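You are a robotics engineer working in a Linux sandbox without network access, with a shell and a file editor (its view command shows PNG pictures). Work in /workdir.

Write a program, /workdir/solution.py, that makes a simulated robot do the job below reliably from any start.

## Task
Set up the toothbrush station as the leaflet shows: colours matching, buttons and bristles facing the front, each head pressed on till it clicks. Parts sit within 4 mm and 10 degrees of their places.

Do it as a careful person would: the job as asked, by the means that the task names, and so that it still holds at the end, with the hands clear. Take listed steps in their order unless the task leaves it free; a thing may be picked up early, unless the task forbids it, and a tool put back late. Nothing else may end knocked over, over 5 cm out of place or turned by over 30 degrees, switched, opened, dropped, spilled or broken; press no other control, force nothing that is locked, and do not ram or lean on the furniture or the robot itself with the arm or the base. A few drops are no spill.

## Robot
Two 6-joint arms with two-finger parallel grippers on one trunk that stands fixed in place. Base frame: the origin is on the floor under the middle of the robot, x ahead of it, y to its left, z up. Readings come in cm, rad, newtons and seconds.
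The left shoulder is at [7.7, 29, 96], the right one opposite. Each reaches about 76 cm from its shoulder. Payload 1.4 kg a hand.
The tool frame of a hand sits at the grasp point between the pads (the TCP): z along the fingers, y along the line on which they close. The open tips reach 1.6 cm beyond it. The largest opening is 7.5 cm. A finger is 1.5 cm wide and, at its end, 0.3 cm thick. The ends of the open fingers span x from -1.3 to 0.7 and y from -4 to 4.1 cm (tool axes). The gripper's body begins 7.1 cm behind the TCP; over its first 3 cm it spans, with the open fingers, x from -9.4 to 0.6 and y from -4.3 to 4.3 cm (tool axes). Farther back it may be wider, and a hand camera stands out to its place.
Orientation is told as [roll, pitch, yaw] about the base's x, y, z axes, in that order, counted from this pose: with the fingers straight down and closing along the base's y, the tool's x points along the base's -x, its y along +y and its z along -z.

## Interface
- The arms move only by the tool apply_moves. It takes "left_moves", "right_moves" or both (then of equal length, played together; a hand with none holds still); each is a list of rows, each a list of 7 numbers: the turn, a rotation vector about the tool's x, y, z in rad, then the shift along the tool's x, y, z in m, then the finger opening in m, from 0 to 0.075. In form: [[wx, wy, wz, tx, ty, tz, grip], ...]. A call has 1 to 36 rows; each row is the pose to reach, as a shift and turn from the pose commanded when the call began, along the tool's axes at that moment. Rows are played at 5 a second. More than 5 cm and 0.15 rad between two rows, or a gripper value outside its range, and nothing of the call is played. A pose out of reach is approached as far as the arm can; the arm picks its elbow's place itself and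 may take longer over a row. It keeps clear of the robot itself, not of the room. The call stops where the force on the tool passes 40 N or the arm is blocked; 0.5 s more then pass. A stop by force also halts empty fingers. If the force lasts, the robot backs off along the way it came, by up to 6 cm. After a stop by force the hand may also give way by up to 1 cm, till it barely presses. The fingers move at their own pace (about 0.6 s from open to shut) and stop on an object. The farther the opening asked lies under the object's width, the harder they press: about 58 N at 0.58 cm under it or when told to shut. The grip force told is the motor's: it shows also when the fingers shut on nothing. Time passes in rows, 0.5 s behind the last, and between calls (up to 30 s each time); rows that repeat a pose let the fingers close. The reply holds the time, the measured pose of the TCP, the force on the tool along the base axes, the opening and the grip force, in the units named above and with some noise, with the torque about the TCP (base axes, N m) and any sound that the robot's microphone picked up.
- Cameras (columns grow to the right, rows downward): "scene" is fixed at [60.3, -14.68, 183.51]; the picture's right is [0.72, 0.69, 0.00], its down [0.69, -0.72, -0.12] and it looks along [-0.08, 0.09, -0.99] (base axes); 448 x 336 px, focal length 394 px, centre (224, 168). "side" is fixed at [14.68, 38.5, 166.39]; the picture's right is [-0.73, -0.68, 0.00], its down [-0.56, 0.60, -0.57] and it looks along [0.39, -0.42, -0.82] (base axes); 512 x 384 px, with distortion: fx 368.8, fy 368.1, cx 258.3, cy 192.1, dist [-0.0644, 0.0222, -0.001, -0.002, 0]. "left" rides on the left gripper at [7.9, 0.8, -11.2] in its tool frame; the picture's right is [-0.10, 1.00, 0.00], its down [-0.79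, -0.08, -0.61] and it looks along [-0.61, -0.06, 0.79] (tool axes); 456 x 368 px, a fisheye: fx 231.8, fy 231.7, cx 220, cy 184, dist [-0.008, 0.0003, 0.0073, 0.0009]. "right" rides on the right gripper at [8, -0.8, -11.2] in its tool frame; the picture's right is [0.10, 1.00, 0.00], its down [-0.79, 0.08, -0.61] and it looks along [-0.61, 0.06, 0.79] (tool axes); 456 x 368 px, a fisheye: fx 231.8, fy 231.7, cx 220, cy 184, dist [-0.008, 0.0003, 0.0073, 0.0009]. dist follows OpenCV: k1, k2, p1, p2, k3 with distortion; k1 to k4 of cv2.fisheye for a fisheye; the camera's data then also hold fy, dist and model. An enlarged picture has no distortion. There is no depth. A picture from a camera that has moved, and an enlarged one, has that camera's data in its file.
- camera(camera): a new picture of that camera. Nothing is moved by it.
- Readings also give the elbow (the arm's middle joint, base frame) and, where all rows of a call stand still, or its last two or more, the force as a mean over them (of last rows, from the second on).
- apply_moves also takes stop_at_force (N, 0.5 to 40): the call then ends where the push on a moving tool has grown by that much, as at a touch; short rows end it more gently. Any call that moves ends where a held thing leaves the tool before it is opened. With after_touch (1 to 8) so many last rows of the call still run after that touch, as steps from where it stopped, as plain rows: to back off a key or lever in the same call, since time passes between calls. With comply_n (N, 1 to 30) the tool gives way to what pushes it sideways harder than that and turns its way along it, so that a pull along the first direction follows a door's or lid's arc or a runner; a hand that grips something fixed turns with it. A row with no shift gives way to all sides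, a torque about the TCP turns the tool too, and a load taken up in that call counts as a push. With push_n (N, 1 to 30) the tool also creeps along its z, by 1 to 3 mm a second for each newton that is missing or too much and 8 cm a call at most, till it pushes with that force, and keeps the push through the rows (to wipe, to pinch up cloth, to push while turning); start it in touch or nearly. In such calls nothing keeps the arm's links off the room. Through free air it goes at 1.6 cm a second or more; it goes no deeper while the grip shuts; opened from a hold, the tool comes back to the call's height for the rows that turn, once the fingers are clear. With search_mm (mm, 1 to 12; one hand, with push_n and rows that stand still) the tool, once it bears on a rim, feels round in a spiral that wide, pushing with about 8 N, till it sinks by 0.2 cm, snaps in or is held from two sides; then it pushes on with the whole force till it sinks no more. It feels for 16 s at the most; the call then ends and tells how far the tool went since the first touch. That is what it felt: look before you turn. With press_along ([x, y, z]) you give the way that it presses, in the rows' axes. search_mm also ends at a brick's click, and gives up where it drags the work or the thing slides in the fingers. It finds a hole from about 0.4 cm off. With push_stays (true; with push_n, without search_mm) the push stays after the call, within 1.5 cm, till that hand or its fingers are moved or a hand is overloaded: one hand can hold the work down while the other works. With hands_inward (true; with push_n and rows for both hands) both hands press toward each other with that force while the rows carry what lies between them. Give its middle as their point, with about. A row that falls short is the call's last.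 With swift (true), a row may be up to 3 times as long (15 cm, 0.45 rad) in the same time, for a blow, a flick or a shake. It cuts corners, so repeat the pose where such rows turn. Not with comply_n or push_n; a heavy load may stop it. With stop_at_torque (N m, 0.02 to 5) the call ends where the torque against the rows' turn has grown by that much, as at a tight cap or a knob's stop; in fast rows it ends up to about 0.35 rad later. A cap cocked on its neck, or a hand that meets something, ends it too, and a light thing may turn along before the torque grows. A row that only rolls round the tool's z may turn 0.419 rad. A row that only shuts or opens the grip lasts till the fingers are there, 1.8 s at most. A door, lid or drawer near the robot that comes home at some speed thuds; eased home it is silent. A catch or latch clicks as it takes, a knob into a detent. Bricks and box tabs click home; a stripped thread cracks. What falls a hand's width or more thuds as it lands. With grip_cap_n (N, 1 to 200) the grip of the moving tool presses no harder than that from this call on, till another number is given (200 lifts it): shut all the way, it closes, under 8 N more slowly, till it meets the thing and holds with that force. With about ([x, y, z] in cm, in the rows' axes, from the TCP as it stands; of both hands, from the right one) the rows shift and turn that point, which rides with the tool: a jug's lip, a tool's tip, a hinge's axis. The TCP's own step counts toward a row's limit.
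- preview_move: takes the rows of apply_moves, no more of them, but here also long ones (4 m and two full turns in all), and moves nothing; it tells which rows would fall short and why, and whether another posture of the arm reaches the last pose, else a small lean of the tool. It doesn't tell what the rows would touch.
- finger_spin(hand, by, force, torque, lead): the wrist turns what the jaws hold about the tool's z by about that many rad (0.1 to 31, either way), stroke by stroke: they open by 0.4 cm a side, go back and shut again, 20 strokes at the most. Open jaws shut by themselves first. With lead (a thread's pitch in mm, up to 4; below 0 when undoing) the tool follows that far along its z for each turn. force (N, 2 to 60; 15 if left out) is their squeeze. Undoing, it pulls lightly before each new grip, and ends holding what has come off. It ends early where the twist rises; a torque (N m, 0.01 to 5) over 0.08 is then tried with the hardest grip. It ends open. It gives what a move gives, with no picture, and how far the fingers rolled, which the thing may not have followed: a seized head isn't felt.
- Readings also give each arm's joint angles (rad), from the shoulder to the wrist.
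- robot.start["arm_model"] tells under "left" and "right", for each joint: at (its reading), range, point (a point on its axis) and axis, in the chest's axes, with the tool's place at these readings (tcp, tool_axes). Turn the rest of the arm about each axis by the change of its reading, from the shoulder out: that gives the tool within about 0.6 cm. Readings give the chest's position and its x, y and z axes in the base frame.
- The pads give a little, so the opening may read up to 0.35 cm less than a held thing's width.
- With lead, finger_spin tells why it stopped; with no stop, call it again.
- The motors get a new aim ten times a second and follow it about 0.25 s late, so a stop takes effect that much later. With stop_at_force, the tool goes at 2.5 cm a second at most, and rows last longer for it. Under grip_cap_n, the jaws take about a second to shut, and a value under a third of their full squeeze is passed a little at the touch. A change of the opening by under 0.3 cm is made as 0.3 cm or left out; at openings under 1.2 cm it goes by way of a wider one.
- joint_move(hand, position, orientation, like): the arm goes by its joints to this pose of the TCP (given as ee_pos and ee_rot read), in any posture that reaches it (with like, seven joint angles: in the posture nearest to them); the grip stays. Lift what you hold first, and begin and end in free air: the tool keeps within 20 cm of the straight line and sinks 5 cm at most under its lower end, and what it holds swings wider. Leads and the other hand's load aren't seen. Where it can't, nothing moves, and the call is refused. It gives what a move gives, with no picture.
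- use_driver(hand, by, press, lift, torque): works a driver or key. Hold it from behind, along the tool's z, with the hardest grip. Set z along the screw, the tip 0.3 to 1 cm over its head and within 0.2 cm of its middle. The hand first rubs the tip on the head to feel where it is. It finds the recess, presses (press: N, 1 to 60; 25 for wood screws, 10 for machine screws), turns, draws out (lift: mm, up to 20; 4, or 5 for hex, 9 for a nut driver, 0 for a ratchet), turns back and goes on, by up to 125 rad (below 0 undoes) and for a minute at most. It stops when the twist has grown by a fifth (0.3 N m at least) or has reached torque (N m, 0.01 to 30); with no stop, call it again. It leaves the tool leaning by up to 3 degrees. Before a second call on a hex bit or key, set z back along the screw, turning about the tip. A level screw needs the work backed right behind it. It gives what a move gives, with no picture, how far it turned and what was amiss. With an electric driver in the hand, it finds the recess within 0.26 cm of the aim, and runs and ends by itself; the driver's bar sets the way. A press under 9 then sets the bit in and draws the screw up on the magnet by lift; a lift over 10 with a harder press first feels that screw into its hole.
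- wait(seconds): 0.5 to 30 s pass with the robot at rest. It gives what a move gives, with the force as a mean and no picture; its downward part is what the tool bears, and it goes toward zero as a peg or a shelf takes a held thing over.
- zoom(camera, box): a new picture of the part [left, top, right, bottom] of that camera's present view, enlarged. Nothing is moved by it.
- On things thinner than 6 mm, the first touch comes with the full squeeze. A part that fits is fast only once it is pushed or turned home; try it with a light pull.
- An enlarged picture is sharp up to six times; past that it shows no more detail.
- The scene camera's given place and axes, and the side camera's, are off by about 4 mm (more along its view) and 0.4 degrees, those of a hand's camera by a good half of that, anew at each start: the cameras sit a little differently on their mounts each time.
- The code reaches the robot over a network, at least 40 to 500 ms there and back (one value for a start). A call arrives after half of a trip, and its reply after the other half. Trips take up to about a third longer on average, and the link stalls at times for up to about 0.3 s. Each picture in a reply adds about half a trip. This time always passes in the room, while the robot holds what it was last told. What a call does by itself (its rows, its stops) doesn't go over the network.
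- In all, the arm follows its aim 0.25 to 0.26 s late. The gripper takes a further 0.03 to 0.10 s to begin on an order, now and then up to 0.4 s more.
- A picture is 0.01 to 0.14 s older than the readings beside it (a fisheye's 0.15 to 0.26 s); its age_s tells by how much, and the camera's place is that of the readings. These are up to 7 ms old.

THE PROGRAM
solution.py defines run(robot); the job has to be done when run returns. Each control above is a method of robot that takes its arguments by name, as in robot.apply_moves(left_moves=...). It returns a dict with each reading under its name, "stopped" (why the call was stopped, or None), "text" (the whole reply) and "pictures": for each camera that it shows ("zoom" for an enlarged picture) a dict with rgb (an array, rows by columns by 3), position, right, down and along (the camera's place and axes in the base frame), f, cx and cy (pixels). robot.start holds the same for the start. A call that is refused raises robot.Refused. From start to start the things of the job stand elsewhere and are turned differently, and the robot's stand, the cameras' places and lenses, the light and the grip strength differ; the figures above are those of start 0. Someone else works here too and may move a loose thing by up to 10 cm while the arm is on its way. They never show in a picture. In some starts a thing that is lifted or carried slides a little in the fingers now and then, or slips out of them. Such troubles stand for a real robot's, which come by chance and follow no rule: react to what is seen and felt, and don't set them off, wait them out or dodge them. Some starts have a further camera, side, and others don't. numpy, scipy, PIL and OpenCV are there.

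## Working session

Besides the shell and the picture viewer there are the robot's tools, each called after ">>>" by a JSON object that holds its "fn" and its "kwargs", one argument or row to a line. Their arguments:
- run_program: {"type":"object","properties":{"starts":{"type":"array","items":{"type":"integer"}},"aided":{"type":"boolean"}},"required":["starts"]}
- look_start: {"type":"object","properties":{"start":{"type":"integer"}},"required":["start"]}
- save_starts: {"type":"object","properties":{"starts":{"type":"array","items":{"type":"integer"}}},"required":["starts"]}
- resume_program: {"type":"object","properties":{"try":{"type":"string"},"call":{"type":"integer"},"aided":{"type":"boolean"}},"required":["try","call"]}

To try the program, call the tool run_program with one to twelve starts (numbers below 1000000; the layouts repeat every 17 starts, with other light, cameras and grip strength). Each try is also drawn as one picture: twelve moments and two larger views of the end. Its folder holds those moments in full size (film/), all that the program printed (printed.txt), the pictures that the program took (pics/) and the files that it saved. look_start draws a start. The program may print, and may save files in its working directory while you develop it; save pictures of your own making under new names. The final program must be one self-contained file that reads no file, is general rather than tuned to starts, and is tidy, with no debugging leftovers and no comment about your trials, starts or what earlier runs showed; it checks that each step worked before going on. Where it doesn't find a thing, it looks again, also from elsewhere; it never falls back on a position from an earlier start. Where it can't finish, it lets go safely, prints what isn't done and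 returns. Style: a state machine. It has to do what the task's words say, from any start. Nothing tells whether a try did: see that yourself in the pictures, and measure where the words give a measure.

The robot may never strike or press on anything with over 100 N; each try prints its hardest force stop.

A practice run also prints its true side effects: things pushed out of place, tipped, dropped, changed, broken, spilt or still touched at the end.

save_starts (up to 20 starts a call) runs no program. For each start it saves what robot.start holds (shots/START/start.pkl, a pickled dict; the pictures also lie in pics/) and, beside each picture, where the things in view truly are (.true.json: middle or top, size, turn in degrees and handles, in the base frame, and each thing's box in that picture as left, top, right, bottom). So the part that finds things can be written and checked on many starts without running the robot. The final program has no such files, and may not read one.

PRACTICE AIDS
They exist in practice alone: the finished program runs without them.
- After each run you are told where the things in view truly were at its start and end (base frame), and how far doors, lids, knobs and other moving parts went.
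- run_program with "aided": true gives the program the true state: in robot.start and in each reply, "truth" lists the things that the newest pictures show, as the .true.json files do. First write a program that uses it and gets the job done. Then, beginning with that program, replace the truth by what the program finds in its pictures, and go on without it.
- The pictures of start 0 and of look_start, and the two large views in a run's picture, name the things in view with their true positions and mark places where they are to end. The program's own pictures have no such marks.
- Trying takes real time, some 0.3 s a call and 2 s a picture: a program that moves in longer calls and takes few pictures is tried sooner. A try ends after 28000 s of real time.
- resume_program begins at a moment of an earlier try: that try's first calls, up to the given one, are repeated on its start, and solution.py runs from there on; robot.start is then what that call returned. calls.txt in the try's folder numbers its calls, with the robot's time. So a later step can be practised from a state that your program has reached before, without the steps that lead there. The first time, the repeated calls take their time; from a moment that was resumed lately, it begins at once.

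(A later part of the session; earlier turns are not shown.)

```bash
cd /workdir; cat src/p5_world.py
```

```text
# --------------------------------------------------------------------- world

SAFE_LEAD = 25
SPINS = [Pose(R=yawed(degrees)) for degrees in range(0, 360, 45)]
SLIDES = (1.5, 3.2)  # how far below its place in the fingers a part is also sought


class Body:
    """A rigid thing, placed relative to a parent: the table, a hand or another thing."""

    def __init__(self, name, kind, shape, colour=None):
        self.name, self.kind, self.shape, self.colour = name, kind, shape, colour
        self.middle = LENGTH.get(kind, 0) / 2 * EZ
        self.parent, self.local, self.gripped, self.sure = None, Pose(), Pose(), False
        self.marks, self.lead = marks_of(kind, colour), 0.0
        self.solids = [part for part in shape if part.solid]
        self.skin = np.vstack([np.zeros((0, 3))] + [part.skin() for part in self.solids])

    def bounds(self, pose):
        corners = pose.out(np.vstack([part.corners for part in self.solids]))
        return corners.min(0), corners.max(0)

    def flip(self):
        return Pose(2 * self.middle, turn(np.pi * EX))

    def lookalikes(self):
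        """Changes of its pose that leave its outline much the same."""
        spins = SPINS if self.kind in FACED else SPINS[:1]
        either_way = self.loose and not self.sure and self.kind in FACED + ("beaker",)
        return spins + [self.flip() @ spin for spin in spins if either_way]

    @property
    def loose(self):
        return self.parent == "table"

    def nudge(self, twist):
        about = Pose(self.middle)
        self.local = (self.local @ about).nudged(twist) @ about.inverse()


def spread(shift, degrees, axes=np.eye(3)):
    """A pose's covariance from its standard deviations along the given axes."""
    root = lever(np.zeros(3), np.zeros(3), axes) * np.r_[np.ones(3) * shift,
                                                         np.ones(3) * np.radians(degrees)]
    return root @ root.T


class World:
    """One Kalman filter over both arms' errors and the poses of all things."""

    def __init__(self, arms):
        self.arms, self.bodies, self.slots = arms, {}, {}
        self.cov = np.zeros((0, 0))
        self.rng = np.random.default_rng(0)
        for side in arms:
            self.reset(side, np.diag(ARM_SPREAD ** 2))

    def reset(self, name, cov):
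        if name not in self.slots:
            self.slots[name] = slice(len(self.cov), len(self.cov) + len(cov))
            self.cov = np.pad(self.cov, (0, len(cov)))
        slot = self.slots[name]
        self.cov[slot] = self.cov[:, slot] = 0
        self.cov[slot, slot] = cov

    def loosen(self, name, cov):
        self.cov[self.slots[name], self.slots[name]] += cov

    def put(self, body, parent, local, cov):
        body.parent, body.local = parent, local
        self.bodies[body.name] = body
        self.reset(body.name, cov)

    def hand_over(self, name, parent):
        """Ties a thing to another parent, where it is and with all that is known about it."""
        body, point = self.bodies[name], self.middle(name)
        A = lever(point, point, self.pose(parent).R).T @ (self.rates(name, point) - self.rates(parent, point))
        body.parent, body.local = parent, self.pose(parent).inverse() @ self.pose(name)
        slot, shared = self.slots[name], A @ self.cov
        self.cov[slot], self.cov[:, slot] = shared, shared.T
        self.cov[slot, slot] = shared @ A.T

    def forget(self, name):
        for child in [body for body in self.bodies.values() if body.parent == name]:
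            self.forget(child.name)
        self.bodies.pop(name, None)

    def arm_moved(self, arm, moved):
        keep = np.ones(len(ARM_SPREAD))
        keep[PLAY] = np.exp(-np.maximum(abs(moved) - 0.001, 0) / 0.004)
        keep[REST] = np.exp(-(norm(moved) / 1.0) ** 1.5)
        slot = self.slots[arm.side]
        arm.errors *= keep
        self.cov[slot] *= keep[:, None]
        self.cov[:, slot] *= keep
        self.cov[slot, slot] += np.diag((1 - keep ** 2) * ARM_SPREAD ** 2)

    def pose(self, name):
        if name is None:
            return Pose()
        if name in self.arms:
            return self.arms[name].hand()
        return self.pose(self.bodies[name].parent) @ self.bodies[name].local

    def middle(self, name):
        return self.pose(name).out(self.bodies[name].middle)

    def eye(self, arm):
        return arm.hand() @ arm.eye_in_hand()

    def carried(self, name):
        return name in self.arms or (name is not None and self.carried(self.bodies[name].parent))

    def parts(self):
        return [body for body in self.bodies.values() if body.kind in LENGTH]

    def rates(self, name, point):
        """How a thing's twist about a point changes with the state."""
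        if name in self.arms:
            found = np.zeros((6, len(self.cov)))
            found[:, self.slots[name]] = lever(self.pose(name).p, point) @ self.arms[name].hand_rates()
            return found
        if name is None:
            return np.zeros((6, len(self.cov)))
        parent = self.bodies[name].parent
        found = self.rates(parent, point)
        found[:, self.slots[name]] += lever(self.middle(name), point, self.pose(parent).R)
        return found

    def seen_rates(self, name, arm):
        """How a thing's twist about its middle, as a hand's camera sees it, changes with the state."""
        point = self.middle(name)
        found = self.rates(name, point) - self.rates(arm.side, point)
        found[:, self.slots[arm.side]][:, MOUNT] -= lever(self.eye(arm).p, point, arm.hand().R)
        return found

    def doubt(self, name, other, point):
        """The largest standard deviation (cm) of a point of one thing relative to another."""
        A = (self.rates(name, point) - self.rates(other, point))[:3]
        return float(np.sqrt(np.linalg.eigvalsh(A @ self.cov @ A.T)[-1]))

    def turn_doubt(self, name):
        """The standard deviations (degrees) of a thing's turn about its own axes."""
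        A = self.pose(name).R.T @ self.rates(name, self.middle(name))[3:]
        return np.degrees(np.sqrt(np.diag(A @ self.cov @ A.T)))

    def apply(self, step):
        for side, arm in self.arms.items():
            arm.errors += step[self.slots[side]]
        for name, body in self.bodies.items():
            body.nudge(step[self.slots[name]])

    def update(self, model, information, pull, floor=0.0):
        """An iterated Kalman step. model() gives the offset from the measurement and its rates;
        the measurement's cost is offset.information.offset / 2 - pull.offset."""
        total = np.zeros(len(self.cov))
        for _ in range(4):
            offset, A = model()
            PA = self.cov @ A.T
            blend = np.linalg.inv(np.eye(len(A)) + information @ (A @ PA + floor))
            step = PA @ blend @ (pull - information @ (offset - A @ total)) - total
            self.apply(step)
            total += step
            if abs(A @ step).max() < 0.02:
                break
        self.cov -= PA @ blend @ information @ PA.T
        self.cov = (self.cov + self.cov.T) / 2

    def visible_edges(self, picture, body, pose):
        """The edges of a thing at this pose that nothing known hides, and how many it has in all."""
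        eye = picture.eye.p
        own_eye = pose.into(eye)
        step = np.clip(6 * norm(own_eye - body.middle) / picture.f, 0.12, 1.0)
        parts = []
        for part in body.shape:
            edges = part.edges(own_eye, step)
            for other in body.shape if part.solid else ():
                if other.solid and len(edges):
                    edges = edges[~other.hides(edges.place, own_eye, -0.04)]
            parts.append(edges)
        edges = Edges.join(parts).placed(pose)
        whole = len(edges)
        edges = edges[picture.shows(edges.place)]
        arms = [] if body.kind == "fingers" else None
        return edges[~self.hidden(edges.place, eye, [body.name], arms)], whole

    def marking(self, picture, body, pose):
        """How many more of a thing's marks look right than wrong with the thing at this pose."""
        eye, marks = picture.eye.p, body.marks
        weight = dot(marks.outward, unit(pose.into(eye) - marks.place))
        marks, weight = marks[weight > 0.3], weight[weight > 0.3]
        if not len(marks):
            return 0.0
        points = pose.out(marks.place)
        weight *= picture.shows(points) & ~self.hidden(points, eye, [body.name])
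        for part in body.solids:
            weight *= ~part.hides(marks.place, pose.into(eye), -0.04)
        pixels = picture.project(points)[:, None]
        return sum((2 * picture.sample(picture.match(look), pixels)[:, 0] - 1) @ (weight * (marks.colour == look))
                   for look in set(marks.colour))

    def hidden(self, points, eye, but, arms=None):
        """Which points lie behind an arm or a known thing, as the eye sees them."""
        hidden = np.zeros(len(points), bool)
        if not len(points):
            return hidden
        for arm in self.arms.values() if arms is None else arms:
            hidden |= arm.hides(points, eye)
        way = unit(points - eye)
        for other in self.bodies.values():
            if other.name not in but:
                pose = self.pose(other.name)
                for part in other.solids:
                    if norm(square_to(pose.out(part.centre) - eye, way)).min() < part.size + 0.1:
                        hidden |= part.hides(pose.into(points), pose.into(eye), 0.1)
        return hidden

    def search(self, picture, edges, middle, prior):
        """The twist, within the prior, that best lays the edges over their colours."""
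        edges = edges[self.rng.permutation(len(edges))[:120]]
        at, normal, _ = picture.across(edges)
        J = np.stack([(picture.project(edges.place + 1e-3 * (e[:3] + cross(e[3:], edges.place - middle)))
                       - at) / 1e-3 for e in np.eye(6)], 2)
        root = np.linalg.cholesky(prior + 1e-12 * np.eye(6))
        J = np.float32(J @ root)
        mean, shape = np.zeros(6), 1.3 * np.eye(6)
        radius = norm(at - at.mean(0)).mean()
        for _ in range(7):
            scatter = np.sqrt(((np.einsum("nd,ndk->nk", normal, J) @ shape) ** 2).sum(1).mean())
            if scatter < 1.2:
                break
            blur = np.clip(0.25 * scatter, 1.0, max(0.2 * radius, 2.0))
            tried = mean + self.rng.normal(size=(900, 6)) @ shape.T
            where = at + (np.float32(tried) @ J.reshape(-1, 6).T).reshape(len(tried), -1, 2)
            score = 0.5 * ramp(picture.edge_distance(where, normal), 2 * blur + 0.5, 0).sum(1)
            score -= 0.002 * len(edges) * (tried ** 2).sum(1)
            for colour in set(edges.colour) - {"any"}:
                image, k = cv2.GaussianBlur(picture.match(colour), (0, 0), blur), edges.colour == colour
                gap = (blur + 1) * normal[k]
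                score += (picture.sample(image, where[:, k] - gap)
                          - picture.sample(image, where[:, k] + gap)).sum(1)
            best = tried[np.argsort(-score)[:30]]
            mean = best[:10].mean(0)
            shape = np.linalg.cholesky(1.4 * np.cov(best.T) + 1e-6 * np.eye(6))
        return root @ mean

    def match(self, picture, body, pose, prior):
        """Fits a thing's edges to a picture, beginning at a pose with a prior covariance."""
        about = Pose(body.middle)
        first = now = pose @ about
        edges, whole = self.visible_edges(picture, body, pose)
        if len(edges) < 12:
            return Match()
        variances, axes = np.linalg.eigh(prior[3:, 3:])
        shrink = np.eye(6)
        shrink[3:, 3:] = axes * np.minimum(1, 0.4 / np.sqrt(variances)) @ axes.T
        prior = shrink @ prior @ shrink.T
        now = now.nudged(self.search(picture, edges, now.p, prior))
        stiffness = np.zeros((7, 7))
        stiffness[:6, :6], stiffness[6, 6] = np.linalg.inv(prior + 1e-12 * np.eye(6)), 1 / 0.3 ** 2
        for reach in (6, 4, 3, 2):
            edges, whole = self.visible_edges(picture, body, now @ about.inverse())
            if len(edges) < 12:
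                return Match()
            offset, sharp, fits, blended, rate = picture.find_edges(edges, reach)
            J = np.c_[rate, cross(edges.place - now.p, rate), np.ones(len(rate))]
            noise = np.hypot(0.5, 0.02 * norm(rate))
            drift, x = np.r_[first.to(now), 0], np.zeros(7)
            for gate in (3 * reach, 1.5 * reach, reach, 0.7 * reach):
                miss = offset - J @ x
                weight = np.maximum(1 - (miss / (gate * np.maximum(noise, 1))) ** 2, 0) ** 2
                weight *= sharp * (0.2 + 0.8 * fits)
                JW = J.T * weight / noise ** 2 * min(1, 60 / len(edges))
                x = np.linalg.solve(JW @ J + stiffness, JW @ offset - stiffness @ drift)
            now = now.nudged(x[:6])
        information, pull = JW @ J, JW @ (offset - J[:, :6] @ x[:6])
        grow = information[:6, 6] / (information[6, 6] + stiffness[6, 6])
        good = (sharp * fits > 0.3) & (abs(offset - J @ x) < 2 * noise)
        drift = first.to(now)
        return Match(now, information[:6, :6] - np.outer(grow, information[6, :6]), pull[:6] - grow * pull[6],
                     edges, good, blended, whole, np.sqrt(drift @ stiffness[:6, :6] @ drift),
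                     self.marking(picture, body, now @ about.inverse()))

    def floor(self, arm, name):
        """The covariance that is left when a thing has been seen well."""
        kind, way = self.bodies[name].kind, self.middle(name) - self.eye(arm).p
        floor = spread(0.008 + 0.0003 * norm(way), 0.3 if kind in LENGTH else 0.06)
        floor[:3, :3] += (0.008 if kind == "ring" else 0.002) ** 2 * np.outer(way, way)
        return floor + spread(0, [0, 0, 7 * (kind == "head" and self.carried(name))], self.pose(name).R)

    def measure(self, picture, arm, name, jump=None):
        """Refines a known thing from a picture; the match tells whether it was there. If it fits
        badly, it is also sought as far off as jump, a covariance in its parent's axes, allows."""
        body, pose, picture.eye = self.bodies[name], self.pose(name), self.eye(arm)
        A = self.seen_rates(name, arm)
        prior = A @ self.cov @ A.T + self.floor(arm, name)
        found, vague = self.match(picture, body, pose, prior), self.vague(body)
        if jump is None and vague and body.kind in LENGTH:
            return found
        if jump is not None and (found.quality < 0.85 or vague):
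            axes = lever(pose.p, pose.p, self.pose(body.parent).R)
            changes, matches = self.rivals(picture, body, found, prior + axes @ jump @ axes.T, vague)
            best = self.choose(body, matches, vague)
            if best:
                only_spun = body.sure and found.quality >= 0.85 and norm(
                    found.middle.p - matches[best].middle.p) < 0.3
                found, body.local = matches[best], body.local @ changes[best]
                self.loosen(name, spread(0.03, [0.3, 0.3, 12], body.local.R) if only_spun else jump)
        if found.ok:
            self.absorb(picture, arm, name, found)
        if found.ok and body.kind == "head" and body.parent == arm.side:
            body.local = body.local @ Pose(R=yawed(self.bristles_turn(picture, name)))
        return found

    def rivals(self, picture, body, found, prior, vague):
        """The match found and others, each with the change of the thing's pose that it began from: sought
        farther off, slid in the fingers, and, where the best of these lies, facing other ways."""
        pose = self.pose(body.name)
        changes = [Pose(), Pose()] + (body.lookalikes() if vague else [Pose()])
        if body.parent in self.arms:
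            changes += [body.local.inverse() @ body.gripped.spun_like(body.local.R)]
            changes += [Pose(-slid * pose.R[2]) for slid in SLIDES if slid < body.middle[2]]
        matches = [found] + [self.match(picture, body, pose @ change, prior) for change in changes[1:]]
        change, best = max(zip(changes, matches), key=lambda pair: (pair[1].quality > 0.5, pair[1].merit))
        if best.quality > 0.5 and body.kind in FACED and (vague or body.kind == "head" or best.marking < 0):
            for spin in SPINS[1:]:
                spun = best.middle @ Pose(-body.middle) @ spin
                changes.append(change @ spin)
                matches.append(self.match(picture, body, spun, spread(0.05, [1, 1, 15], spun.R)))
        return changes, matches

    def bristles_turn(self, picture, name):
        """By how many degrees a held head has spun, if by many. Between the fingers its outline
        tells this badly, but the blue middle of its bristles shows."""
        spins = np.arange(-45, 46, 3)
        brushes = self.pose(name) @ Pose(R=yawed(spins)) @ BRUSH
        rgb = cv2.GaussianBlur(picture.rgb, (0, 0), 1.5)
        blue = (rgb[..., 2] - rgb[..., 0]) / (rgb.sum(2) + 0.06)
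        circle = round_about(1, 0.3)[0]
        score = sum(weight * picture.sample(blue, picture.project(brushes.out(radius * circle + EZ))).mean(1)
                    for radius, weight in ((0.15, 0.5), (0.3, 0.5), (0.55, -0.7)))
        score[dot(brushes.axis, unit(picture.eye.p - brushes.p)) < 0.2] = 0
        spin = spins[score.argmax()]
        return spin if score.max() > 0.04 and abs(spin) > 7 else 0

    def vague(self, body):
        """Whether a thing's place or the way that it faces is still in doubt."""
        if not body.sure or (body.kind in FACED and self.turn_doubt(body.name)[2] > 15):
            body.lead = 0.0
        return not body.sure or (body.kind in FACED and body.lead < SAFE_LEAD)

    def choose(self, body, matches, vague):
        """The index of the match to go by: the first, unless another is better by a margin. The
        lead that a facing has over its rivals adds up from picture to picture."""
        def alike(a, b):
            return norm(turn_of(a.R.T @ b.R)) < 0.7
        pose, held = self.pose(body.name), body.parent in self.arms
        margin = 1 if vague else 4 + 0.25 * matches[0].count + 10 * (held and matches[0].ok)
        least = 24 if held and body.kind != "ring" else 0
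        scores = {k: match.merit + body.lead * alike(match.middle, pose) for k, match in enumerate(matches)
                  if match.ok and (k == 0 or match.fitted >= least)}
        best = max(scores, key=lambda k: scores[k] - margin * (k > 0), default=0)
        if best not in scores or (best and matches[best].merit < matches[0].merit + margin):
            return 0
        if vague:
            body.lead = scores[best] - max([score for k, score in scores.items()
                                            if not alike(matches[k].middle, matches[best].middle)], default=0)
        return best

    def absorb(self, picture, arm, name, found):
        seen, about = picture.eye.inverse() @ found.middle, Pose(self.bodies[name].middle)

        def model():
            return (self.eye(arm) @ seen).to(self.pose(name) @ about), self.seen_rates(name, arm)
        self.update(model, found.information, found.pull, self.floor(arm, name))
        picture.eye = self.eye(arm)


class Match:
    """How a thing's edges fitted a picture. Edges that blend with their background are excused."""

    def __init__(self, middle=None, information=None, pull=None, edges=(), good=(), blended=(),
                 whole=1, surprise=0.0, marking=0.0):
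        self.middle, self.information, self.pull, self.marking = middle, information, pull, marking
        self.fitted = fitted = int(np.sum(good))
        self.count = int(np.sum(np.logical_or(good, np.logical_not(blended))))
        self.quality, self.merit = fitted / max(self.count, 1), 2 * fitted - self.count + 2 * marking
        self.ok = fitted >= 12 and self.quality >= 0.58 and surprise < 7
        self.clear = self.ok and fitted >= max(24, 0.55 * len(edges)) and self.quality >= 0.68
        self.absent = self.count >= max(25, 0.3 * whole) and self.quality < 0.35
```

```bash
cd /workdir; cat src/p6_plan.py
```

```text
# ------------------------------------------------------------------ planning

ROBOT_BODY = (Block([-60, -50, 0], [17, 50, 93]), Block([-60, -10, 0], [7, 10, 200]))
FAR = 3.0

# For each kind of part: the heights on its axis where it may be held, the best of them, and how
# far beyond the TCP its axis then lies.
HOLDS = {"handle": ((1.3, 2.8, 4.3, 5.4, 6.5, 7.5, 8.7, 9.9, 11.3), 7.0, 0.3),
         "ring": ((0.5,), 0.5, 1.0),
         "head": ((0.8, 1.5, 2.0, 2.4, 3.1, 3.8), 2.2, 0.6),
         "timer": ((1.0, 2.5, 4.3, 6.0, 7.4), 6.5, 0.2),
         "beaker": ((1.6, 3.0, 4.4, 5.8, 7.0), 5.8, 0.0)}
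PITCHES = np.arange(-150, 151, 5)
YAWS = np.arange(-180, 180, 10)
BACK_OFF = 4.5
SPARE = 1.2
LIFT = 3.2
DEAD_END = 20.0


def shape_distance(body, points):
    return np.min([part.distance(points) for part in body.solids], 0)


class Grasps:
    """The ways to hold a part: poses of the hand in the part's axes, by hold and by yaw."""

    def __init__(self, body, arm):
        (heights, best, depth), width = HOLDS[body.kind], WIDTH[body.kind]
        style, height, pitch, yaw = combinations(range(3), heights, PITCHES, YAWS)
        R, cos, sin = aim(pitch, yaw), np.cos(np.radians(pitch)), np.sin(np.radians(pitch))
        # Style 0 holds it deep in the pads. The others use the very tips, which then stay clear
        # of what it rests on: 1 if it lies, 2 if it is a ring that stands.
        overlap = width / 2 - 0.32
        depth = np.choose(style, [depth, 1.6 + (np.maximum(0.9 * cos, -0.7 * cos) - overlap)
                                  / np.maximum(abs(sin), 0.1), 1.25])
        if body.kind == "ring":
            height = np.where(style == 2, 0.18, -0.1) + (1.6 - depth) * abs(cos) + np.maximum(0.7 * sin, -0.9 * sin)
            height = np.where(style == 1, best, height)
        self.hands = Pose(along(height, EZ) - along(depth, R[..., 2]), R)
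        fits = np.choose(style, [True, (abs(sin) > 0.7) & (width < 3), (cos > 0.4) & (body.kind == "ring")])
        cost = (0.15 * (height - best)) ** 2 + 0.1 * (pitch < 0) + 0.4 * (style > 0)
        if body.kind == "head":
            cost += ramp(abs(pitch), 15, 70) + 1.5 * (abs(height - 2) > 1)
        else:
            cost += ramp(abs(pitch), 55, 150) + 2.0 * (body.kind == "handle") * (abs(height - best) > 3.5)
        self.cost = np.where(fits, cost, np.inf)
        shut, wide = arm.gripper_balls(width), arm.gripper_balls(width + SPARE)
        shut[FINGERS.stop:, 3] += 0.6
        for balls, back in ((shut, 0), (wide, 1), (wide, 2)):
            for live in batches(np.flatnonzero(np.isfinite(self.cost)), 1000):
                points = self.hands[live].out(balls[:, :3] - back * EZ)
                self.cost[live[(shape_distance(body, points) - balls[:, 3]).min(1) < -0.03]] = np.inf


class Planner:
    """Finds postures and paths that keep the arms clear of everything known."""

    def __init__(self, world):
        self.world, self.grasps = world, {}
        self.rng = np.random.default_rng(0)
        self.sides = [arm.points[0, 1] + 9 * arm.sign for arm in (world.arms["right"], world.arms["left"])]
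        self.obstructed = {side: [] for side in world.arms}

    def widen(self, points):
        """Notes that there is no wall as far to the sides as these points."""
        self.sides = [min(self.sides[0], points[:, 1].min()), max(self.sides[1], points[:, 1].max())]

    def other(self, arm):
        return self.world.arms["right" if arm.side == "left" else "left"]

    def load(self, arm):
        return next((b for b in self.world.bodies.values() if b.parent == arm.side), None)

    def room_gaps(self, centres, radii, skip=()):
        """How far each ball is from the walls, the table and the things on it, up to FAR."""
        world = self.world
        gaps = np.minimum(centres[..., 1] - self.sides[0], self.sides[1] - centres[..., 1])
        gaps = np.minimum(gaps, centres[..., 2] - world.pose("table").p[2])
        gaps, radii = np.minimum(gaps - radii, FAR), np.broadcast_to(radii, gaps.shape)
        for body in world.bodies.values():
            if body.name in skip or world.carried(body.name) or not body.solids:
                continue
            pose = world.pose(body.name)
            low, high = (corner + FAR * k for corner, k in zip(body.bounds(pose), (-1, 1)))
            close = np.nonzero((centres[..., 2] - radii < high[2]) & (centres[..., 1] - radii < high[1])
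                               & (centres[..., 1] + radii > low[1]) & (centres[..., 0] + radii > low[0]))
            points, sizes, found = pose.into(centres[close]), radii[close], gaps[close]
            for part in body.solids if len(points) else ():
                near = np.flatnonzero(norm(points - part.centre) < part.size + sizes + found)
                found[near] = np.minimum(found[near], part.distance(points[near]) - sizes[near])
            gaps[close] = found
        return gaps

    def room(self, arm, q, opening, skip=(), passing=False):
        """For each posture: the room that the arm has, as a share of what it should have.
        On the way it should have more, and its load and the other arm count as well."""
        hands, joints = arm.frames(q)
        balls, (links, link_radii) = arm.gripper_balls(opening), arm.link_balls(joints)
        if passing and self.load(arm):
            skin = self.load(arm).local.out(self.load(arm).skin)
            balls = np.vstack([np.c_[skin, np.zeros(len(skin))], balls])
        centres = np.concatenate([links[:, 7:], hands.out(balls[:, :3])], 1)
        radii = np.r_[link_radii[7:], balls[:, 3]]
        wish = np.interp(radii, (0.15, 1.0, 4.0), (1.5, 1.8, 2.8) if passing else (0.5, 1.2, 2.5))
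        gaps = self.room_gaps(centres, radii, skip)
        for block in ROBOT_BODY:
            gaps = np.minimum(gaps, block.distance(centres) - radii)
        ends = np.stack([centres[:, -1], hands.p], 1)
        room = np.minimum((gaps / wish).min(1), norm(ends[:, :, None] - links[:, None, :13]).min((1, 2)) - 7)
        if passing:
            theirs, their_radii = self.other(arm).balls()
            mine, bulky = (radii > 1.3) | (radii < 0.2), (their_radii > 1.3) | (their_radii < 0.2)
            apart = norm(centres[:, mine, None] - theirs[bulky]) - radii[mine, None] - their_radii[bulky]
            room = np.minimum(room, apart.min((1, 2)) / 4 - 0.25)
        for posture in self.obstructed[arm.side]:
            room = np.minimum(room, norm((q - posture) * (10, 10, 10, 4, 2, 2)))
        return room

    def parking(self, arm):
        """A high posture that leaves the middle free: as far to the arm's side as there is room."""
        postures = np.tile(arm.solve(Pose([32, arm.points[0, 1], 105], aim(20))), (7, 1))
        postures[:, 0] += arm.sign * arm.axes[0, 2] * np.radians(np.linspace(30, 0, 7))
        return postures[np.argmax(np.minimum(self.room(arm, postures, OPEN), 1.05))]

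    # ---- paths

    def route(self, arm, goal, opening):
        """The corners of a clear path in joint space from where the arm is to a posture: the
        first with room to spare, else the roomiest. None if there is none."""
        ends = np.array([arm.q, goal])
        first, last = self.room(arm, ends, opening, passing=True)
        best, best_room = None, min(first, last, 0.55) - 0.08
        for corners in self.detours(arm, ends) if last >= 0 else ():
            path = between(corners, 0.03)
            tools = arm.chain(path)[0]
            way = np.r_[0, np.cumsum(norm(np.diff(tools.p, axis=0)))]
            least = np.minimum(first + 0.06 * way, last + 0.06 * (way[-1] - way)) - 0.08
            room = self.room(arm, path, opening, passing=True)
            if (room > np.minimum(least, 0.9)).all():
                return corners[1:]
            if room.min() > best_room and (room > np.minimum(least, 0.5)).all():
                best, best_room = corners[1:], room.min()
        return best

    def detours(self, arm, ends):
        """Paths between two postures: the straight one, then ones by ever wider ways round."""
        yield ends
        hands = arm.frames(ends)[0]
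        for size in (3, 5, 8, 12, 18, 25):
            rises = [size * EZ, size * (EZ - 0.6 * EX), size * (0.7 * EZ - 0.7 * hands.axis)]
            rises += list(size * (0.6 * EZ + 0.6 * self.rng.normal(size=(8, 2, 3))))
            for rise in rises:
                up, down = hands.shifted(rise)
                straight = Pose.join([line(hands[0], up, 5), line(up, down, 9), line(down, hands[1], 5)])[:-1]
                for vias in map(arm.joints_for, (up, down, hands.shifted(rise), straight)):
                    if np.any(arm.leeway(vias) > 0):
                        yield np.vstack([ends[0], vias[arm.leeway(vias) > 0], ends[1]])
        for _ in range(60):
            vias = ends + self.rng.normal(size=(2, 6)) * 0.25 - (0, 0.35, 0, 0, 0, 0)
            if arm.leeway(vias).min() > 0:
                yield np.vstack([ends[0], vias, ends[1]])

    # ---- views

    def vantages(self, arm, points, distance, cost_of_way, but, lowest):
        """Postures from which the arm's camera sees these points, the best first, with the hand
        and its camera above the height lowest. cost_of_way judges the way the camera looks."""
        target = points.mean(0)
        pitch, yaw, aside, scale = combinations(np.arange(-10, 101, 11), np.arange(-96, 97, 12),
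                                                (-0.45, 0, 0.45), (0.8, 1, 1.3, 1.7))
        R = aim(pitch, yaw)
        way = turned(R, unit(np.c_[0 * aside - 0.25, aside, 0 * aside + 0.97]))
        eyes = target - along(distance * scale, way)
        hands = Pose(eyes - R @ arm.mount.p, R)
        q = arm.joints_for(hands)
        allowed = (arm.leeway(q) > 0.08) & (np.minimum(eyes[:, 2], hands.p[:, 2]) > lowest)
        cost = np.where(allowed, cost_of_way(way) + abs(np.log(scale)) + 0.4 * abs(aside)
                        + 0.08 * norm(q - arm.q), np.inf)
        order = np.argsort(cost)[:np.isfinite(cost).sum()]
        for batch in batches(order, 60):
            for i in batch[self.room(arm, q[batch], arm.grip, passing=True) > 1]:
                if self.world.hidden(points, eyes[i], but, [self.other(arm)]).mean() < 0.25:
                    yield q[i]

    # ---- grasps

    def stance_cost(self, arm, body, hands, lift=LIFT):
        """What it costs to take or leave a part with the hand at each of these poses: to go between there
        and above it with the part, to go between there and behind it without, and to shut there."""
        stations = [(0, 0, SPARE), (lift, 0, 0), (0, BACK_OFF, SPARE), (0, BACK_OFF / 3, SPARE), (lift / 2, 0, 0)]
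        cost = 3 * hands.R[:, 2, 1] ** 2 + np.where(hands.axis[:, 2] > 0.2, np.inf, 0)
        cost[(arm.leeway(arm.solve(hands)) < -0.1) | (abs(hands.R[:, 2, 1]) > 0.6)] = np.inf
        postures = np.zeros((len(stations), len(cost), 6))
        for k, (rise, back, _) in enumerate(stations):
            live = np.flatnonzero(np.isfinite(cost))
            postures[k, live] = arm.joints_for(hands[live].shifted(rise * EZ - back * hands.axis[live]))
            leeway = arm.leeway(postures[k, live])
            cost[live] += np.where(leeway > 0.04, 0.3 * ramp(leeway, 0.5, 0) ** 2, np.inf)
            cost[live] += ramp(postures[k, live, ELBOW], 0.75, STRETCHED) ** 2
        for k, (_, _, spare) in enumerate(stations):
            for live in batches(np.flatnonzero(np.isfinite(cost)), 1000):
                room = self.room(arm, postures[k, live], WIDTH[body.kind] + spare, [body.name])
                cost[live] += np.where(room > 0.25, ramp(room, 1.1, 0) ** 2, np.inf)
        for live in batches(np.flatnonzero(np.isfinite(cost)), 1000):
            cost[live[self.room(arm, postures[0, live], WIDTH[body.kind], [body.name]) < -0.15]] = np.inf
        for posture in self.obstructed[arm.side]:
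            cost += ramp(norm(postures - posture).min(0), 0.7, 0.1)
        return cost

    def opening(self, arm, body, hand):
        """How far to open the fingers to take a part: generously, if there is room."""
        postures = arm.joints_for(hand.shifted(along([0, -1.5, -3], hand.axis)))
        openings = np.minimum(WIDTH[body.kind] + SPARE + np.array([1.0, 0.5, 0]), OPEN)
        return max(openings, key=lambda opening: min(self.room(arm, postures, opening, [body.name]).min(), 0.5))

    def ways_to_hold(self, body, arm):
        if (body.kind, arm.side) not in self.grasps:
            self.grasps[body.kind, arm.side] = Grasps(body, arm)
        return self.grasps[body.kind, arm.side]

    def grasp_costs(self, arm, body, pose, lift=LIFT):
        """The cost of each way to hold a part at this pose, by hold and by yaw."""
        grasps = self.ways_to_hold(body, arm)
        cost, live = grasps.cost / 2, np.flatnonzero(np.isfinite(grasps.cost))
        cost[live] += self.stance_cost(arm, body, pose @ grasps.hands[live], lift)
        return cost.reshape(-1, len(YAWS))

    def goal_costs(self, body, goal, turn_cost, lift):
        """For each arm: the cost of each way to hold a part that is to be left at a goal.
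        turn_cost says what it costs, by YAWS, to leave it turned there."""
        straight = [self.grasp_costs(arm, body, goal, lift) for arm in self.world.arms.values()]
        return [np.min([np.roll(costs, -yaw // 10, 1) + extra for yaw, extra in zip(YAWS, turn_cost)], 0)
                for costs in straight]

    def staging_costs(self, arm, body, stages, costs):
        """For each of some poses of a part: the cheapest way to hold it there, with its cost."""
        grasps, costs = self.ways_to_hold(body, arm), costs.flatten()
        live, balls = np.flatnonzero(np.isfinite(costs)), arm.gripper_balls(WIDTH[body.kind] + SPARE)
        hands = stages[0] @ grasps.hands[live]
        lowest = (hands.out(balls[:, :3])[..., 2] - balls[:, 3]).min(1) - stages[0].out(body.skin)[:, 2].min()
        costs[live] += np.where((hands.axis[:, 2] < -0.3) & (lowest > 0.15), 6 * hands.R[:, 2, 1] ** 2, np.inf)
        jumbled = costs + self.rng.uniform(0, 0.7, len(costs))
        best = np.argsort(jumbled)[:min(14, np.isfinite(costs).sum())]
        found = np.full((len(stages.p), len(best) + 1), np.inf)
        if len(best):
            stage, way = combinations(range(len(stages.p)), best)
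            found[:, :-1] = (costs[way] + self.stance_cost(arm, body, stages[stage] @ grasps.hands[way])).reshape(
                len(found), -1)
        return found.min(1), np.r_[best, 0][found.argmin(1)]

    @staticmethod
    def attitudes(body, grasp):
        """The ways a part may be put down from a grasp: standing, and lying under the hand."""
        side = unit(cross(EZ, grasp.R[:, 1]))
        up = -side * np.sign(side @ grasp.axis + 1e-6)
        return ([np.eye(3)] * (body.kind != "handle")
                + [np.array([EZ, cross(up, EZ), up])] * (body.kind != "ring"))

    def detour(self, body, points):
        return norm(points - self.world.middle(body.name)) + norm(points - self.world.pose("board").p)

    def flat_poses(self, body, attitude, spots, count):
        """Poses of a part in this attitude on some of these spots: on the table, or well on the board."""
        board, chance = self.world.pose("board"), np.exp(-self.detour(body, spots) / 14)
        places = self.rng.choice(spots, count, p=chance / chance.sum())
        yaws = self.rng.uniform(0, 360, count)
        if body.kind == "handle":
            yaws[::4] = heading(board.R[:, 0])
        poses = Pose(places + self.rng.uniform(-0.7, 0.7, (count, 3)) * (1, 1, 0), yawed(yaws) @ attitude)
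        poses = poses.shifted(-square_to(poses.R @ body.middle, EZ) - (body.skin @ attitude[2]).min() * EZ)
        footing = board.into(poses.out(body.skin[::5]))[..., :2]
        return poses[(abs(footing) < np.array(BOARD_HALF) - 0.6).all((1, 2)) | (places[:, 2] < board.p[2] - 0.5)]

    def leaning_poses(self, attitude, count):
        """Poses of a handle that lies with its foot on the table and its neck on the board's front edge."""
        neck, y = self.rng.uniform((8.6, 3 - BOARD_HALF[1]), (10.2, BOARD_HALF[1] - 3), (count, 2)).T
        R = turn(along(-np.arcsin(BOARD_HEIGHT / neck), EY)) @ attitude
        over_edge = along(y, EY) + (-BOARD_HALF[0], 0, WIDTH["handle"] / 2)
        return self.world.pose("board") @ Pose(over_edge - along(neck, R[..., 2]), R)

    def stages(self, body, attitude, spots):
        """Free poses for a part in this attitude, and their costs. A good one is near, and one
        from which the part cannot roll toward the table's edge."""
        poses, firm = self.flat_poses(body, attitude, spots, 9000), KDTree(spots[:, :2])
        if body.kind == "handle":
            poses = Pose.join([poses, self.leaning_poses(attitude, 1500)])
        middles, roll = poses.out(body.middle), cross(poses.axis, EZ)
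        astray = firm.query((middles + 8 * np.array([roll, -roll]))[..., :2])[0].max(0)
        costs = (0.015 * self.detour(body, middles) + 0.15 * np.maximum(astray - 1, 0)
                 + (3.0 if body.kind == "handle" else 0.5) * abs(roll @ self.world.pose("board").R[:, 0]))
        fits = firm.query(poses.p[:, :2])[0] < 6.5
        for live in batches(np.flatnonzero(fits), 1000):
            fits[live] = self.room_gaps(poses[live].out(body.skin) + EZ, 0, [body.name]).min(1) > 0.97
        best = np.flatnonzero(fits)[np.argsort((costs - 0.8 * self.rng.gumbel(size=len(costs)))[fits])[:300]]
        return poses[best], costs[best]

    def best_stage(self, body, stages, costs, leave):
        """The cost and the index of the stage that is best, given the move from there to the goal.
        Where no stage has such a move, chance has a say, so that the next try begins differently."""
        live = np.flatnonzero(np.isfinite(costs))
        if not len(live):
            return np.inf, 0
        onward = [self.staging_costs(arm, body, stages[live], at_goal)[0]
                  for arm, at_goal in zip(self.world.arms.values(), leave)]
        costs = costs[live] + np.min(onward + [DEAD_END + self.rng.uniform(0, 1.5, len(live))], 0)
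        return costs.min(), live[costs.argmin()]

    def transfer(self, body, leave, spots, aside=False):
        """The next move that brings a part toward a goal with the costs leave: an arm, the hand's
        pose in the part's axes, and where to put it down on the way (None: at the goal, unless
        it is to go aside). None if there is no such move."""
        arms = list(self.world.arms.values())
        take = [self.grasp_costs(arm, body, self.world.pose(body.name)) for arm in arms]
        options = [(np.inf if aside else (a + b).min(), arm, (a + b).argmin(), None)
                   for arm, a, b in zip(arms, take, leave)]
        if aside or (min(option[0] for option in options) > 2.5 and np.min(leave) < np.inf):
            for arm, costs in zip(arms, take):
                options += self.staged_options(arm, body, costs, leave, spots) if costs.min() < np.inf else []
        cost, arm, way, stage = min(options, key=lambda option: option[0])
        return (arm, self.ways_to_hold(body, arm).hands[way], stage) if cost < np.inf else None

    def staged_options(self, arm, body, take, leave, spots):
        """Moves that put a part down, standing or lying, on its way to the goal."""
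        least = np.inf
        for attitude in self.attitudes(body, self.ways_to_hold(body, arm).hands[take.argmin()]) * 3:
            stages, costs = self.stages(body, attitude, spots)
            if len(costs) and least > 3.5:
                first, ways = self.staging_costs(arm, body, stages, take)
                cost, best = self.best_stage(body, stages, costs + first, leave)
                least = min(least, cost)
                yield 1.5 + cost, arm, ways[best], stages[best]

    def resting_place(self, arm, body, leave, spots):
        """A free pose in which the arm can put down the part that it holds, or None."""
        grasp, options = body.local.inverse(), [(np.inf, None)]
        for attitude in self.attitudes(body, grasp):
            stages, costs = self.stages(body, attitude, spots)
            costs += np.min([self.stance_cost(arm, body, stages.shifted(gap * EZ) @ grasp) + 2 * DEAD_END * gap
                             for gap in (0, 0.5, 1.0, 2.0, 4.0)], 0)
            if np.isfinite(costs).any():
                cost, best = self.best_stage(body, stages, costs, leave)
                options.append((cost, stages[best]))
        return min(options, key=lambda option: option[0])[1]
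```

```bash
cd /workdir; cat src/pa_task.py
```

```text
# ---------------------------------------------------------------------- task

HOVER = 1.3
RETRY_OFFSETS = [(0, 0, 0), (0, 0, 0), (0.15, 0, 0), (-0.15, 0, 0), (0, 0.15, 0), (0, -0.15, 0)]
MOST_TRIES, MOST_SEARCHES, MOST_SETBACKS = 10, 14, 40


class State(enum.Enum):
    SURVEY = enum.auto()
    CHOOSE = enum.auto()
    SEARCH = enum.auto()
    PLAN = enum.auto()
    FETCH = enum.auto()
    TWIST = enum.auto()
    STAGE = enum.auto()
    CARRY = enum.auto()
    ALIGN = enum.auto()
    INSERT = enum.auto()
    PRESS = enum.auto()
    RELEASE = enum.auto()
    REVIEW = enum.auto()
    RECOVER = enum.auto()
    FINISH = enum.auto()
    END = enum.auto()


class Job:
    """A part and its seat, a point in the axes of its base. The part is free of the base from the
    height clear above the seat, and is guided by it below the height mouth."""

    def __init__(self, name, kind, colour, base, seat, clear, mouth):
        self.part = Body(name, kind, PART_SHAPES[kind](colour), colour)
        self.name, self.kind, self.base, self.seat = name, kind, base, seat
        self.clear, self.mouth = clear, mouth
        self.turn_cost = np.where((YAWS == 0) | (kind not in FACED), 0,
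                                  6 + 0.05 * abs(YAWS) if kind == "handle" else np.inf)
        self.tries = self.searches = self.snags = 0
        self.checked, self.last_seen, self.click_due = True, None, kind == "head"


def leaflet_steps(socket_colours):
    """The jobs in the leaflet's order: handles, rings, heads, timer, beaker."""
    def in_station(name, kind, colour, hole):
        return Job(name, kind, colour, "station", hole - WELL_DEPTH * EZ, WELL_DEPTH + 0.1, WELL_DEPTH + 0.1)

    def on_handle(kind, own_colour, colour, seat, mouth):
        return Job("%s for the %s handle" % (kind, colour), kind, own_colour, colour + " handle", seat * EZ,
                   SHAFT_TIP - seat, mouth - seat)
    return [[in_station(c + " handle", "handle", c, hole) for c, hole in zip(socket_colours, SOCKETS)],
            [on_handle("ring", c, c, SHOULDER, COLLAR_TOP) for c in socket_colours],
            [on_handle("head", "pale", c, COLLAR_TOP, SHAFT_TIP) for c in socket_colours],
            [in_station("timer", "timer", "purple", WELLS["timer"])],
            [in_station("beaker", "beaker", "blue", WELLS["beaker"])]]


class Task(Worker):
    """The state machine. Each state is a method that returns the next state; a setback in any
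    of them leads to RECOVER."""

    def __init__(self, robot):
        super().__init__(robot)
        self.steps, self.jobs, self.reviewed = [], [], False
        self.job = self.arm = self.grasp = self.stopover = None
        self.yaw, self.cameras, self.misses, self.setbacks = 0, [], 0, 0

    def run(self):
        state = State.SURVEY
        while state is not State.END:
            try:
                state = getattr(self, state.name.lower())()
            except Setback as setback:
                print("Setback:", setback)
                self.setbacks += 1
                state = State.RECOVER if self.setbacks < MOST_SETBACKS + 3 else State.END
        left = [job.name for job in self.jobs if not self.done(job) or job.click_due
                or (job.kind in FACED and abs(self.present_yaw(job)) > 10)] if self.jobs else ["everything"]
        print("Not done: " + ", ".join(left) if left else "The station is set up.")

    # ---- how things stand

    def goal(self, job, yaw=0.0):
        return Pose(self.world.pose(job.base).out(job.seat), self.world.pose("station").R @ yawed(yaw))

    def goal_costs(self, job):
        if job.base not in self.world.bodies:
            return []
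        return self.planner.goal_costs(job.part, self.goal(job), job.turn_cost, job.clear + HOVER)

    def found(self, job):
        return job.name in self.world.bodies and job.part.sure

    def present_yaw(self, job):
        return heading(self.goal(job).R.T @ self.world.pose(job.name).R[:, 0])

    def misfit(self, job):
        """How far (cm) a part's foot is beside and above its seat, and its tilt (degrees)."""
        miss = self.goal(job).inverse() @ self.world.pose(job.name)
        return norm(miss.p[:2]), miss.p[2], angle_between(miss.axis, EZ)

    def seated(self, job):
        if not self.found(job) or job.part.parent != job.base:
            return False
        beside, above, tilt = self.misfit(job)
        return beside < 0.45 and abs(above) < 0.28 and tilt < 7

    def yaws(self, job):
        """The turns from the front of a handle and of the head that is clicked on it and turns with it."""
        heads = [other for other in self.jobs if other.kind == "head" and other.base == job.name]
        yaws = np.array([self.present_yaw(each) for each in [job] + list(filter(self.seated, heads))])
        return yaws[abs(yaws - yaws[0]) < 20]

    def done(self, job):
        if job.kind != "handle" or not self.seated(job):
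            return self.seated(job)
        return abs(self.yaws(job)).max() < 6 or abs(self.yaws(job).mean()) < 2.5

    def engaged(self, job):
        """Whether a part is in its socket or on its shaft."""
        beside, above, tilt = self.misfit(job)
        return beside < 0.35 and above < job.mouth - 0.4 and tilt < 12

    def caught(self, job):
        """Whether a held head is so far on its shaft that it would lift the handle."""
        if job.kind != "head" or not self.found(job) or not self.world.carried(job.name):
            return False
        beside, above, _ = self.misfit(job)
        return self.clicked() or (beside < 1.0 and above < job.mouth - 0.8)

    def lose(self, job):
        job.last_seen = self.world.middle(job.name)
        self.world.forget(job.name)

    # ---- finding

    def survey(self):
        if not self.find_station():
            return State.FINISH
        self.go_round(ROUND)
        self.map_table()
        self.steps = leaflet_steps(self.world.bodies["station"].colour)
        self.jobs = sum(self.steps, [])
        for job in sorted(self.jobs, key=lambda job: -WIDTH[job.kind]):
            self.spot(job.part)
        return State.CHOOSE

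    def choose(self):
        """What is in a hand comes first, then what is not found, then a look at earlier steps."""
        due = self.due()
        for self.arm in self.arms.values():
            load = self.planner.load(self.arm)
            if load:
                self.job = next(job for job in self.jobs if job.part is load)
                return State.CARRY if self.job in due and self.grips(self.arm, load) else State.STAGE
        lacking = [job for job in self.jobs if not (self.found(job) and self.plausible(job.part))]
        if lacking:
            self.job = min(lacking, key=lambda job: job.name not in self.world.bodies)
            return State.SEARCH
        for job in self.jobs:
            job.last_seen = self.world.middle(job.name)
            job.checked &= bool(due) or self.reviewed
        self.reviewed = not due
        self.job = next((job for job in self.jobs if not job.checked), None)
        return State.REVIEW if self.job else State.PLAN if due else State.FINISH

    def due(self):
        """The open jobs of the first step that is not done."""
        for step in self.steps:
            if not all(self.done(job) for job in step):
                return [job for job in step if not self.done(job) and job.base in self.world.bodies]
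        return []

    def search(self):
        """Makes sure of a part. If it is not where it seemed, looks at its seat and round about."""
        job, world = self.job, self.world
        if job.name in world.bodies:
            if self.examine(job.name):
                job.searches, job.checked = 0, True
                return State.CHOOSE
            self.dismiss(job)
        job.searches += 1
        if job.searches > MOST_SEARCHES:
            return State.FINISH
        phase, was_seen = job.searches % 4, job.last_seen is not None
        if phase == 1 and was_seen and job.base in world.bodies and norm(job.last_seen - self.goal(job).p) < 14:
            job.part.sure = False
            world.put(job.part, job.base, world.pose(job.base).inverse() @ self.goal(job), RATTLE)
            return State.SEARCH
        if phase % 2 == 0 or not self.album:
            if was_seen and phase:
                self.go_about(job.last_seen, 0.03 * job.searches)
            else:
                self.go_round(ROUND + OUTSKIRTS, 0.01 * job.searches)
        self.spot(job.part, on_fixtures=job.searches > 4 and phase > 1)
        return State.CHOOSE

    def dismiss(self, job):
        """Gives up the place where a part seemed to be."""
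        self.mirages.setdefault(job.name, []).append(self.world.pose(job.name) @ Pose(job.part.middle))
        self.world.forget(job.name)

    def review(self):
        """Looks once more at a part that is in place."""
        self.examine(self.job.name)
        self.job.checked = True
        return State.CHOOSE

    # ---- moving a part

    def plan(self):
        """Chooses the next move: straight to a seat, by way of the table, or of a part in the way."""
        due = sorted(self.due(), key=self.rank)
        moves = ((job, self.planner.transfer(job.part, self.goal_costs(job), self.free_spots())) for job in due)
        chosen = next(((job, move) for job, move in moves if move), None) or self.way_out(due[0])
        if chosen:
            self.job, (self.arm, self.grasp, self.stopover) = chosen
            self.job.tries += 1
        if any(job.tries > MOST_TRIES or job.snags > MOST_TRIES for job in self.jobs):
            return State.FINISH
        return State.FETCH if chosen else State.CHOOSE

    def rank(self, job):
        """What was begun comes first, then what is nearest, so that no part passes over its like."""
        x, y, _ = self.world.pose("board").into(self.world.middle(job.name))
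        return job.tries == 0, abs(y) if job.kind == "handle" else x

    def way_out(self, job):
        """For a job with no move: by turns looks at its part again, clears the way, and seeks it elsewhere."""
        job.snags += 1
        if job.snags % 4 == 0:
            self.dismiss(job)
        job.part.sure = job.snags % 4 > 1
        return self.clearing_move(job) if job.snags % 4 == 3 else None

    def clearing_move(self, job):
        """The nearest loose part's job, and a move that takes that part out of the way."""
        place, spots = self.world.middle(job.name), self.free_spots()
        loose = [other for other in self.jobs if other is not job and other.base == "station" and not self.done(other)]
        for other in sorted(loose, key=lambda other: norm(self.world.middle(other.name) - place)):
            if norm(self.world.middle(other.name) - place) < 20:
                move = self.planner.transfer(other.part, self.goal_costs(other), spots[norm(spots - place) > 22], True)
                if move:
                    return other, move
        return None

    def fetch(self):
        """Takes a part. One that is in place already and needs only a push or a small turn stays there."""
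        job, arm = self.job, self.arm
        self.album, self.mirages, self.misses, self.sounds = [], {}, 0, ""
        in_place = (self.stopover is None and job.part.parent == job.base and self.engaged(job)
                    and abs(self.present_yaw(job)) < 20)
        self.take(arm, job.part, self.grasp)
        if in_place:
            return State.TWIST
        self.glide(arm, arm.hand().shifted(LIFT * EZ), 0.7)
        self.see(arm, [job.name], 2.0)
        if not self.grips(arm, job.part):
            raise Setback("the %s has slipped" % job.name)
        return State.CARRY if self.stopover is None else State.STAGE

    def twist(self):
        """Turns a part where it is."""
        job, arm = self.job, self.arm
        self.yaw, self.cameras = self.wanted_yaw(job), [arm]
        self.glide(arm, self.holding(job.part, self.goal(job, self.yaw), self.misfit(job)[1] + 0.1), 0.4)
        return State.INSERT

    def wanted_yaw(self, job):
        """The turn at which to leave a part: if a head is askew on its handle, they share the error."""
        yaws = self.yaws(job)
        return yaws[0] - yaws.mean() if job.kind in FACED else yaws[0]

    def stage(self):
        job, stopover, self.stopover = self.job, self.stopover, None
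        if stopover is None:
            self.grasp = job.part.local.inverse()
            stopover = self.planner.resting_place(self.arm, job.part, self.goal_costs(job), self.free_spots())
        if stopover is None:
            raise Setback("there is no place for the %s" % job.name)
        self.put_down(self.arm, job.part, stopover, self.grasp)
        return State.CHOOSE

    def carry(self):
        """Brings the part above its seat, and the other hand's camera to watch."""
        job, arm = self.job, self.arm
        costs = job.turn_cost + self.planner.stance_cost(
            arm, job.part, self.holding(job.part, self.goal(job, YAWS)), job.clear + HOVER)
        if self.misses >= len(RETRY_OFFSETS) or not np.isfinite(costs).any():
            return State.STAGE
        self.yaw = YAWS[costs.argmin()] + self.wanted_yaw(job) * (job.kind in FACED)
        self.travel(arm, arm.joints_for(self.holding(job.part, self.goal(job, self.yaw), job.clear + HOVER)))
        watched = self.watch(arm, self.goal(job).p + (job.clear + 0.5) * EZ, [job.name, job.base])
        self.cameras = [arm] + [self.planner.other(arm)] * watched
        return State.ALIGN

    def sight(self):
        """Measures the part and its base with the cameras at hand. Returns the part's matches."""
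        job, world = self.job, self.world
        points = np.vstack([star(self.goal(job).p + job.mouth * EZ, 3), world.pose(job.name).out(job.part.skin)])
        return [self.see(arm, [job.name, job.base], 0.5, points)[0] for arm in self.cameras]

    def align(self):
        """Brings the part over its seat as the cameras see it. A handle whose button does not show
        goes in as it is held, and is turned later."""
        job, arm = self.job, self.arm
        for _ in range(4):
            before = self.holding(job.part, self.goal(job, self.yaw), job.clear + HOVER - 0.3)
            facing, matches = self.present_yaw(job), self.sight()
            spun = wrapped(self.present_yaw(job) - facing)
            if job.kind == "handle" and abs(spun) > 10 and (self.misses > 1 or self.world.vague(job.part)):
                self.yaw += spun
            after = self.holding(job.part, self.goal(job, self.yaw), job.clear + HOVER - 0.3)
            if not self.grips(arm, job.part) or job.base not in self.world.bodies:
                raise Setback("the %s has slipped" % job.name)
            change = before.to(after)
            if norm(change[3:]) > 0.25 or norm(change[:3]) > 2.5 or arm.leeway(arm.joints_for(after)) < -0.02:
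                self.misses += 1
                return State.CARRY
            steady = norm(change[:3]) < 0.15 and norm(arm.hand().to(after)[:3]) < 0.4
            if steady and any(match.ok for match in matches):
                return State.INSERT
            self.glide(arm, after, 0.5)
        self.misses += 1
        return State.INSERT if any(match.ok for match in matches) else State.CARRY

    def insert(self):
        job, arm = self.job, self.arm
        seat = self.goal(job, self.yaw).shifted(RETRY_OFFSETS[self.misses % len(RETRY_OFFSETS)])
        if not self.engaged(job):
            if job.clear > job.mouth:
                self.glide(arm, self.holding(job.part, seat, job.mouth + 1.0), 0.4)
            self.aim_down(arm, job.part, seat, job.mouth)
        height = self.lower(arm, job.part, seat, job.mouth, -0.1)
        if job.kind == "head" and height < job.mouth - 0.4:
            return State.PRESS
        if height < 0.5:
            return State.RELEASE
        self.misses += 1
        self.glide(arm, self.holding(job.part, seat, job.clear + HOVER), 0.4)
        self.unsettle(job.base)
        return State.ALIGN if self.misses < len(RETRY_OFFSETS) else State.STAGE

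    def unsettle(self, base):
        """A handle that was touched may have moved in its socket."""
        for job in self.jobs:
            if job.name == base:
                job.checked = False
                self.world.loosen(base, spread([0.06, 0.06, 0], [0.2, 0.2, 1.5]))

    def press(self):
        self.push_home(self.arm, self.job.part, self.goal(self.job, self.yaw))
        return State.RELEASE

    def release(self):
        """Lets the part go on its seat, and looks how it sits. A head that has not clicked sits higher."""
        job, part = self.job, self.job.part
        proud = job.click_due = job.click_due and not self.clicked()
        rest = self.goal(job, self.present_yaw(job)).shifted(0.5 * proud * EZ)
        play = 0.08 if job.base == "station" else 0.03
        self.let_go(self.arm, part, job.base, rest,
                    spread([play, play, 0.06 + 0.3 * proud], [0.5, 0.5, 20 if proud else 2.5]))
        self.unsettle(job.base)
        part.sure = any(match.ok for match in self.sight()) and part.sure
        return State.CHOOSE

    # ---- ending

    def recover(self):
        """Sees what the hands still hold, and takes them clear."""
        self.stopover = None
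        if self.job and self.caught(self.job) and self.grips(self.arm, self.job.part):
            return State.RELEASE
        for arm in self.arms.values():
            self.stay(arm, 4)
            load = self.planner.load(arm)
            if load and arm.opening < 0.3:
                self.lose(next(job for job in self.jobs if job.part is load))
            if "station" in self.world.bodies:
                self.withdraw(arm)
            if arm.lead() > 1.2 and norm(arm.force) < 5:
                arm.anchor()
            if arm.opening < 0.3:
                self.set_grip(arm, 2.0)
        return State.FINISH if self.setbacks >= MOST_SETBACKS else State.CHOOSE if self.jobs else State.SURVEY

    def finish(self):
        """Puts down what is still held, and takes the hands away."""
        for arm in self.arms.values():
            load = self.planner.load(arm)
            place = load and self.planner.resting_place(arm, load, [], self.free_spots())
            if place:
                self.put_down(arm, load, place, load.local.inverse())
            self.park(arm)
        return State.END


def run(robot):
    Task(robot).run()
```

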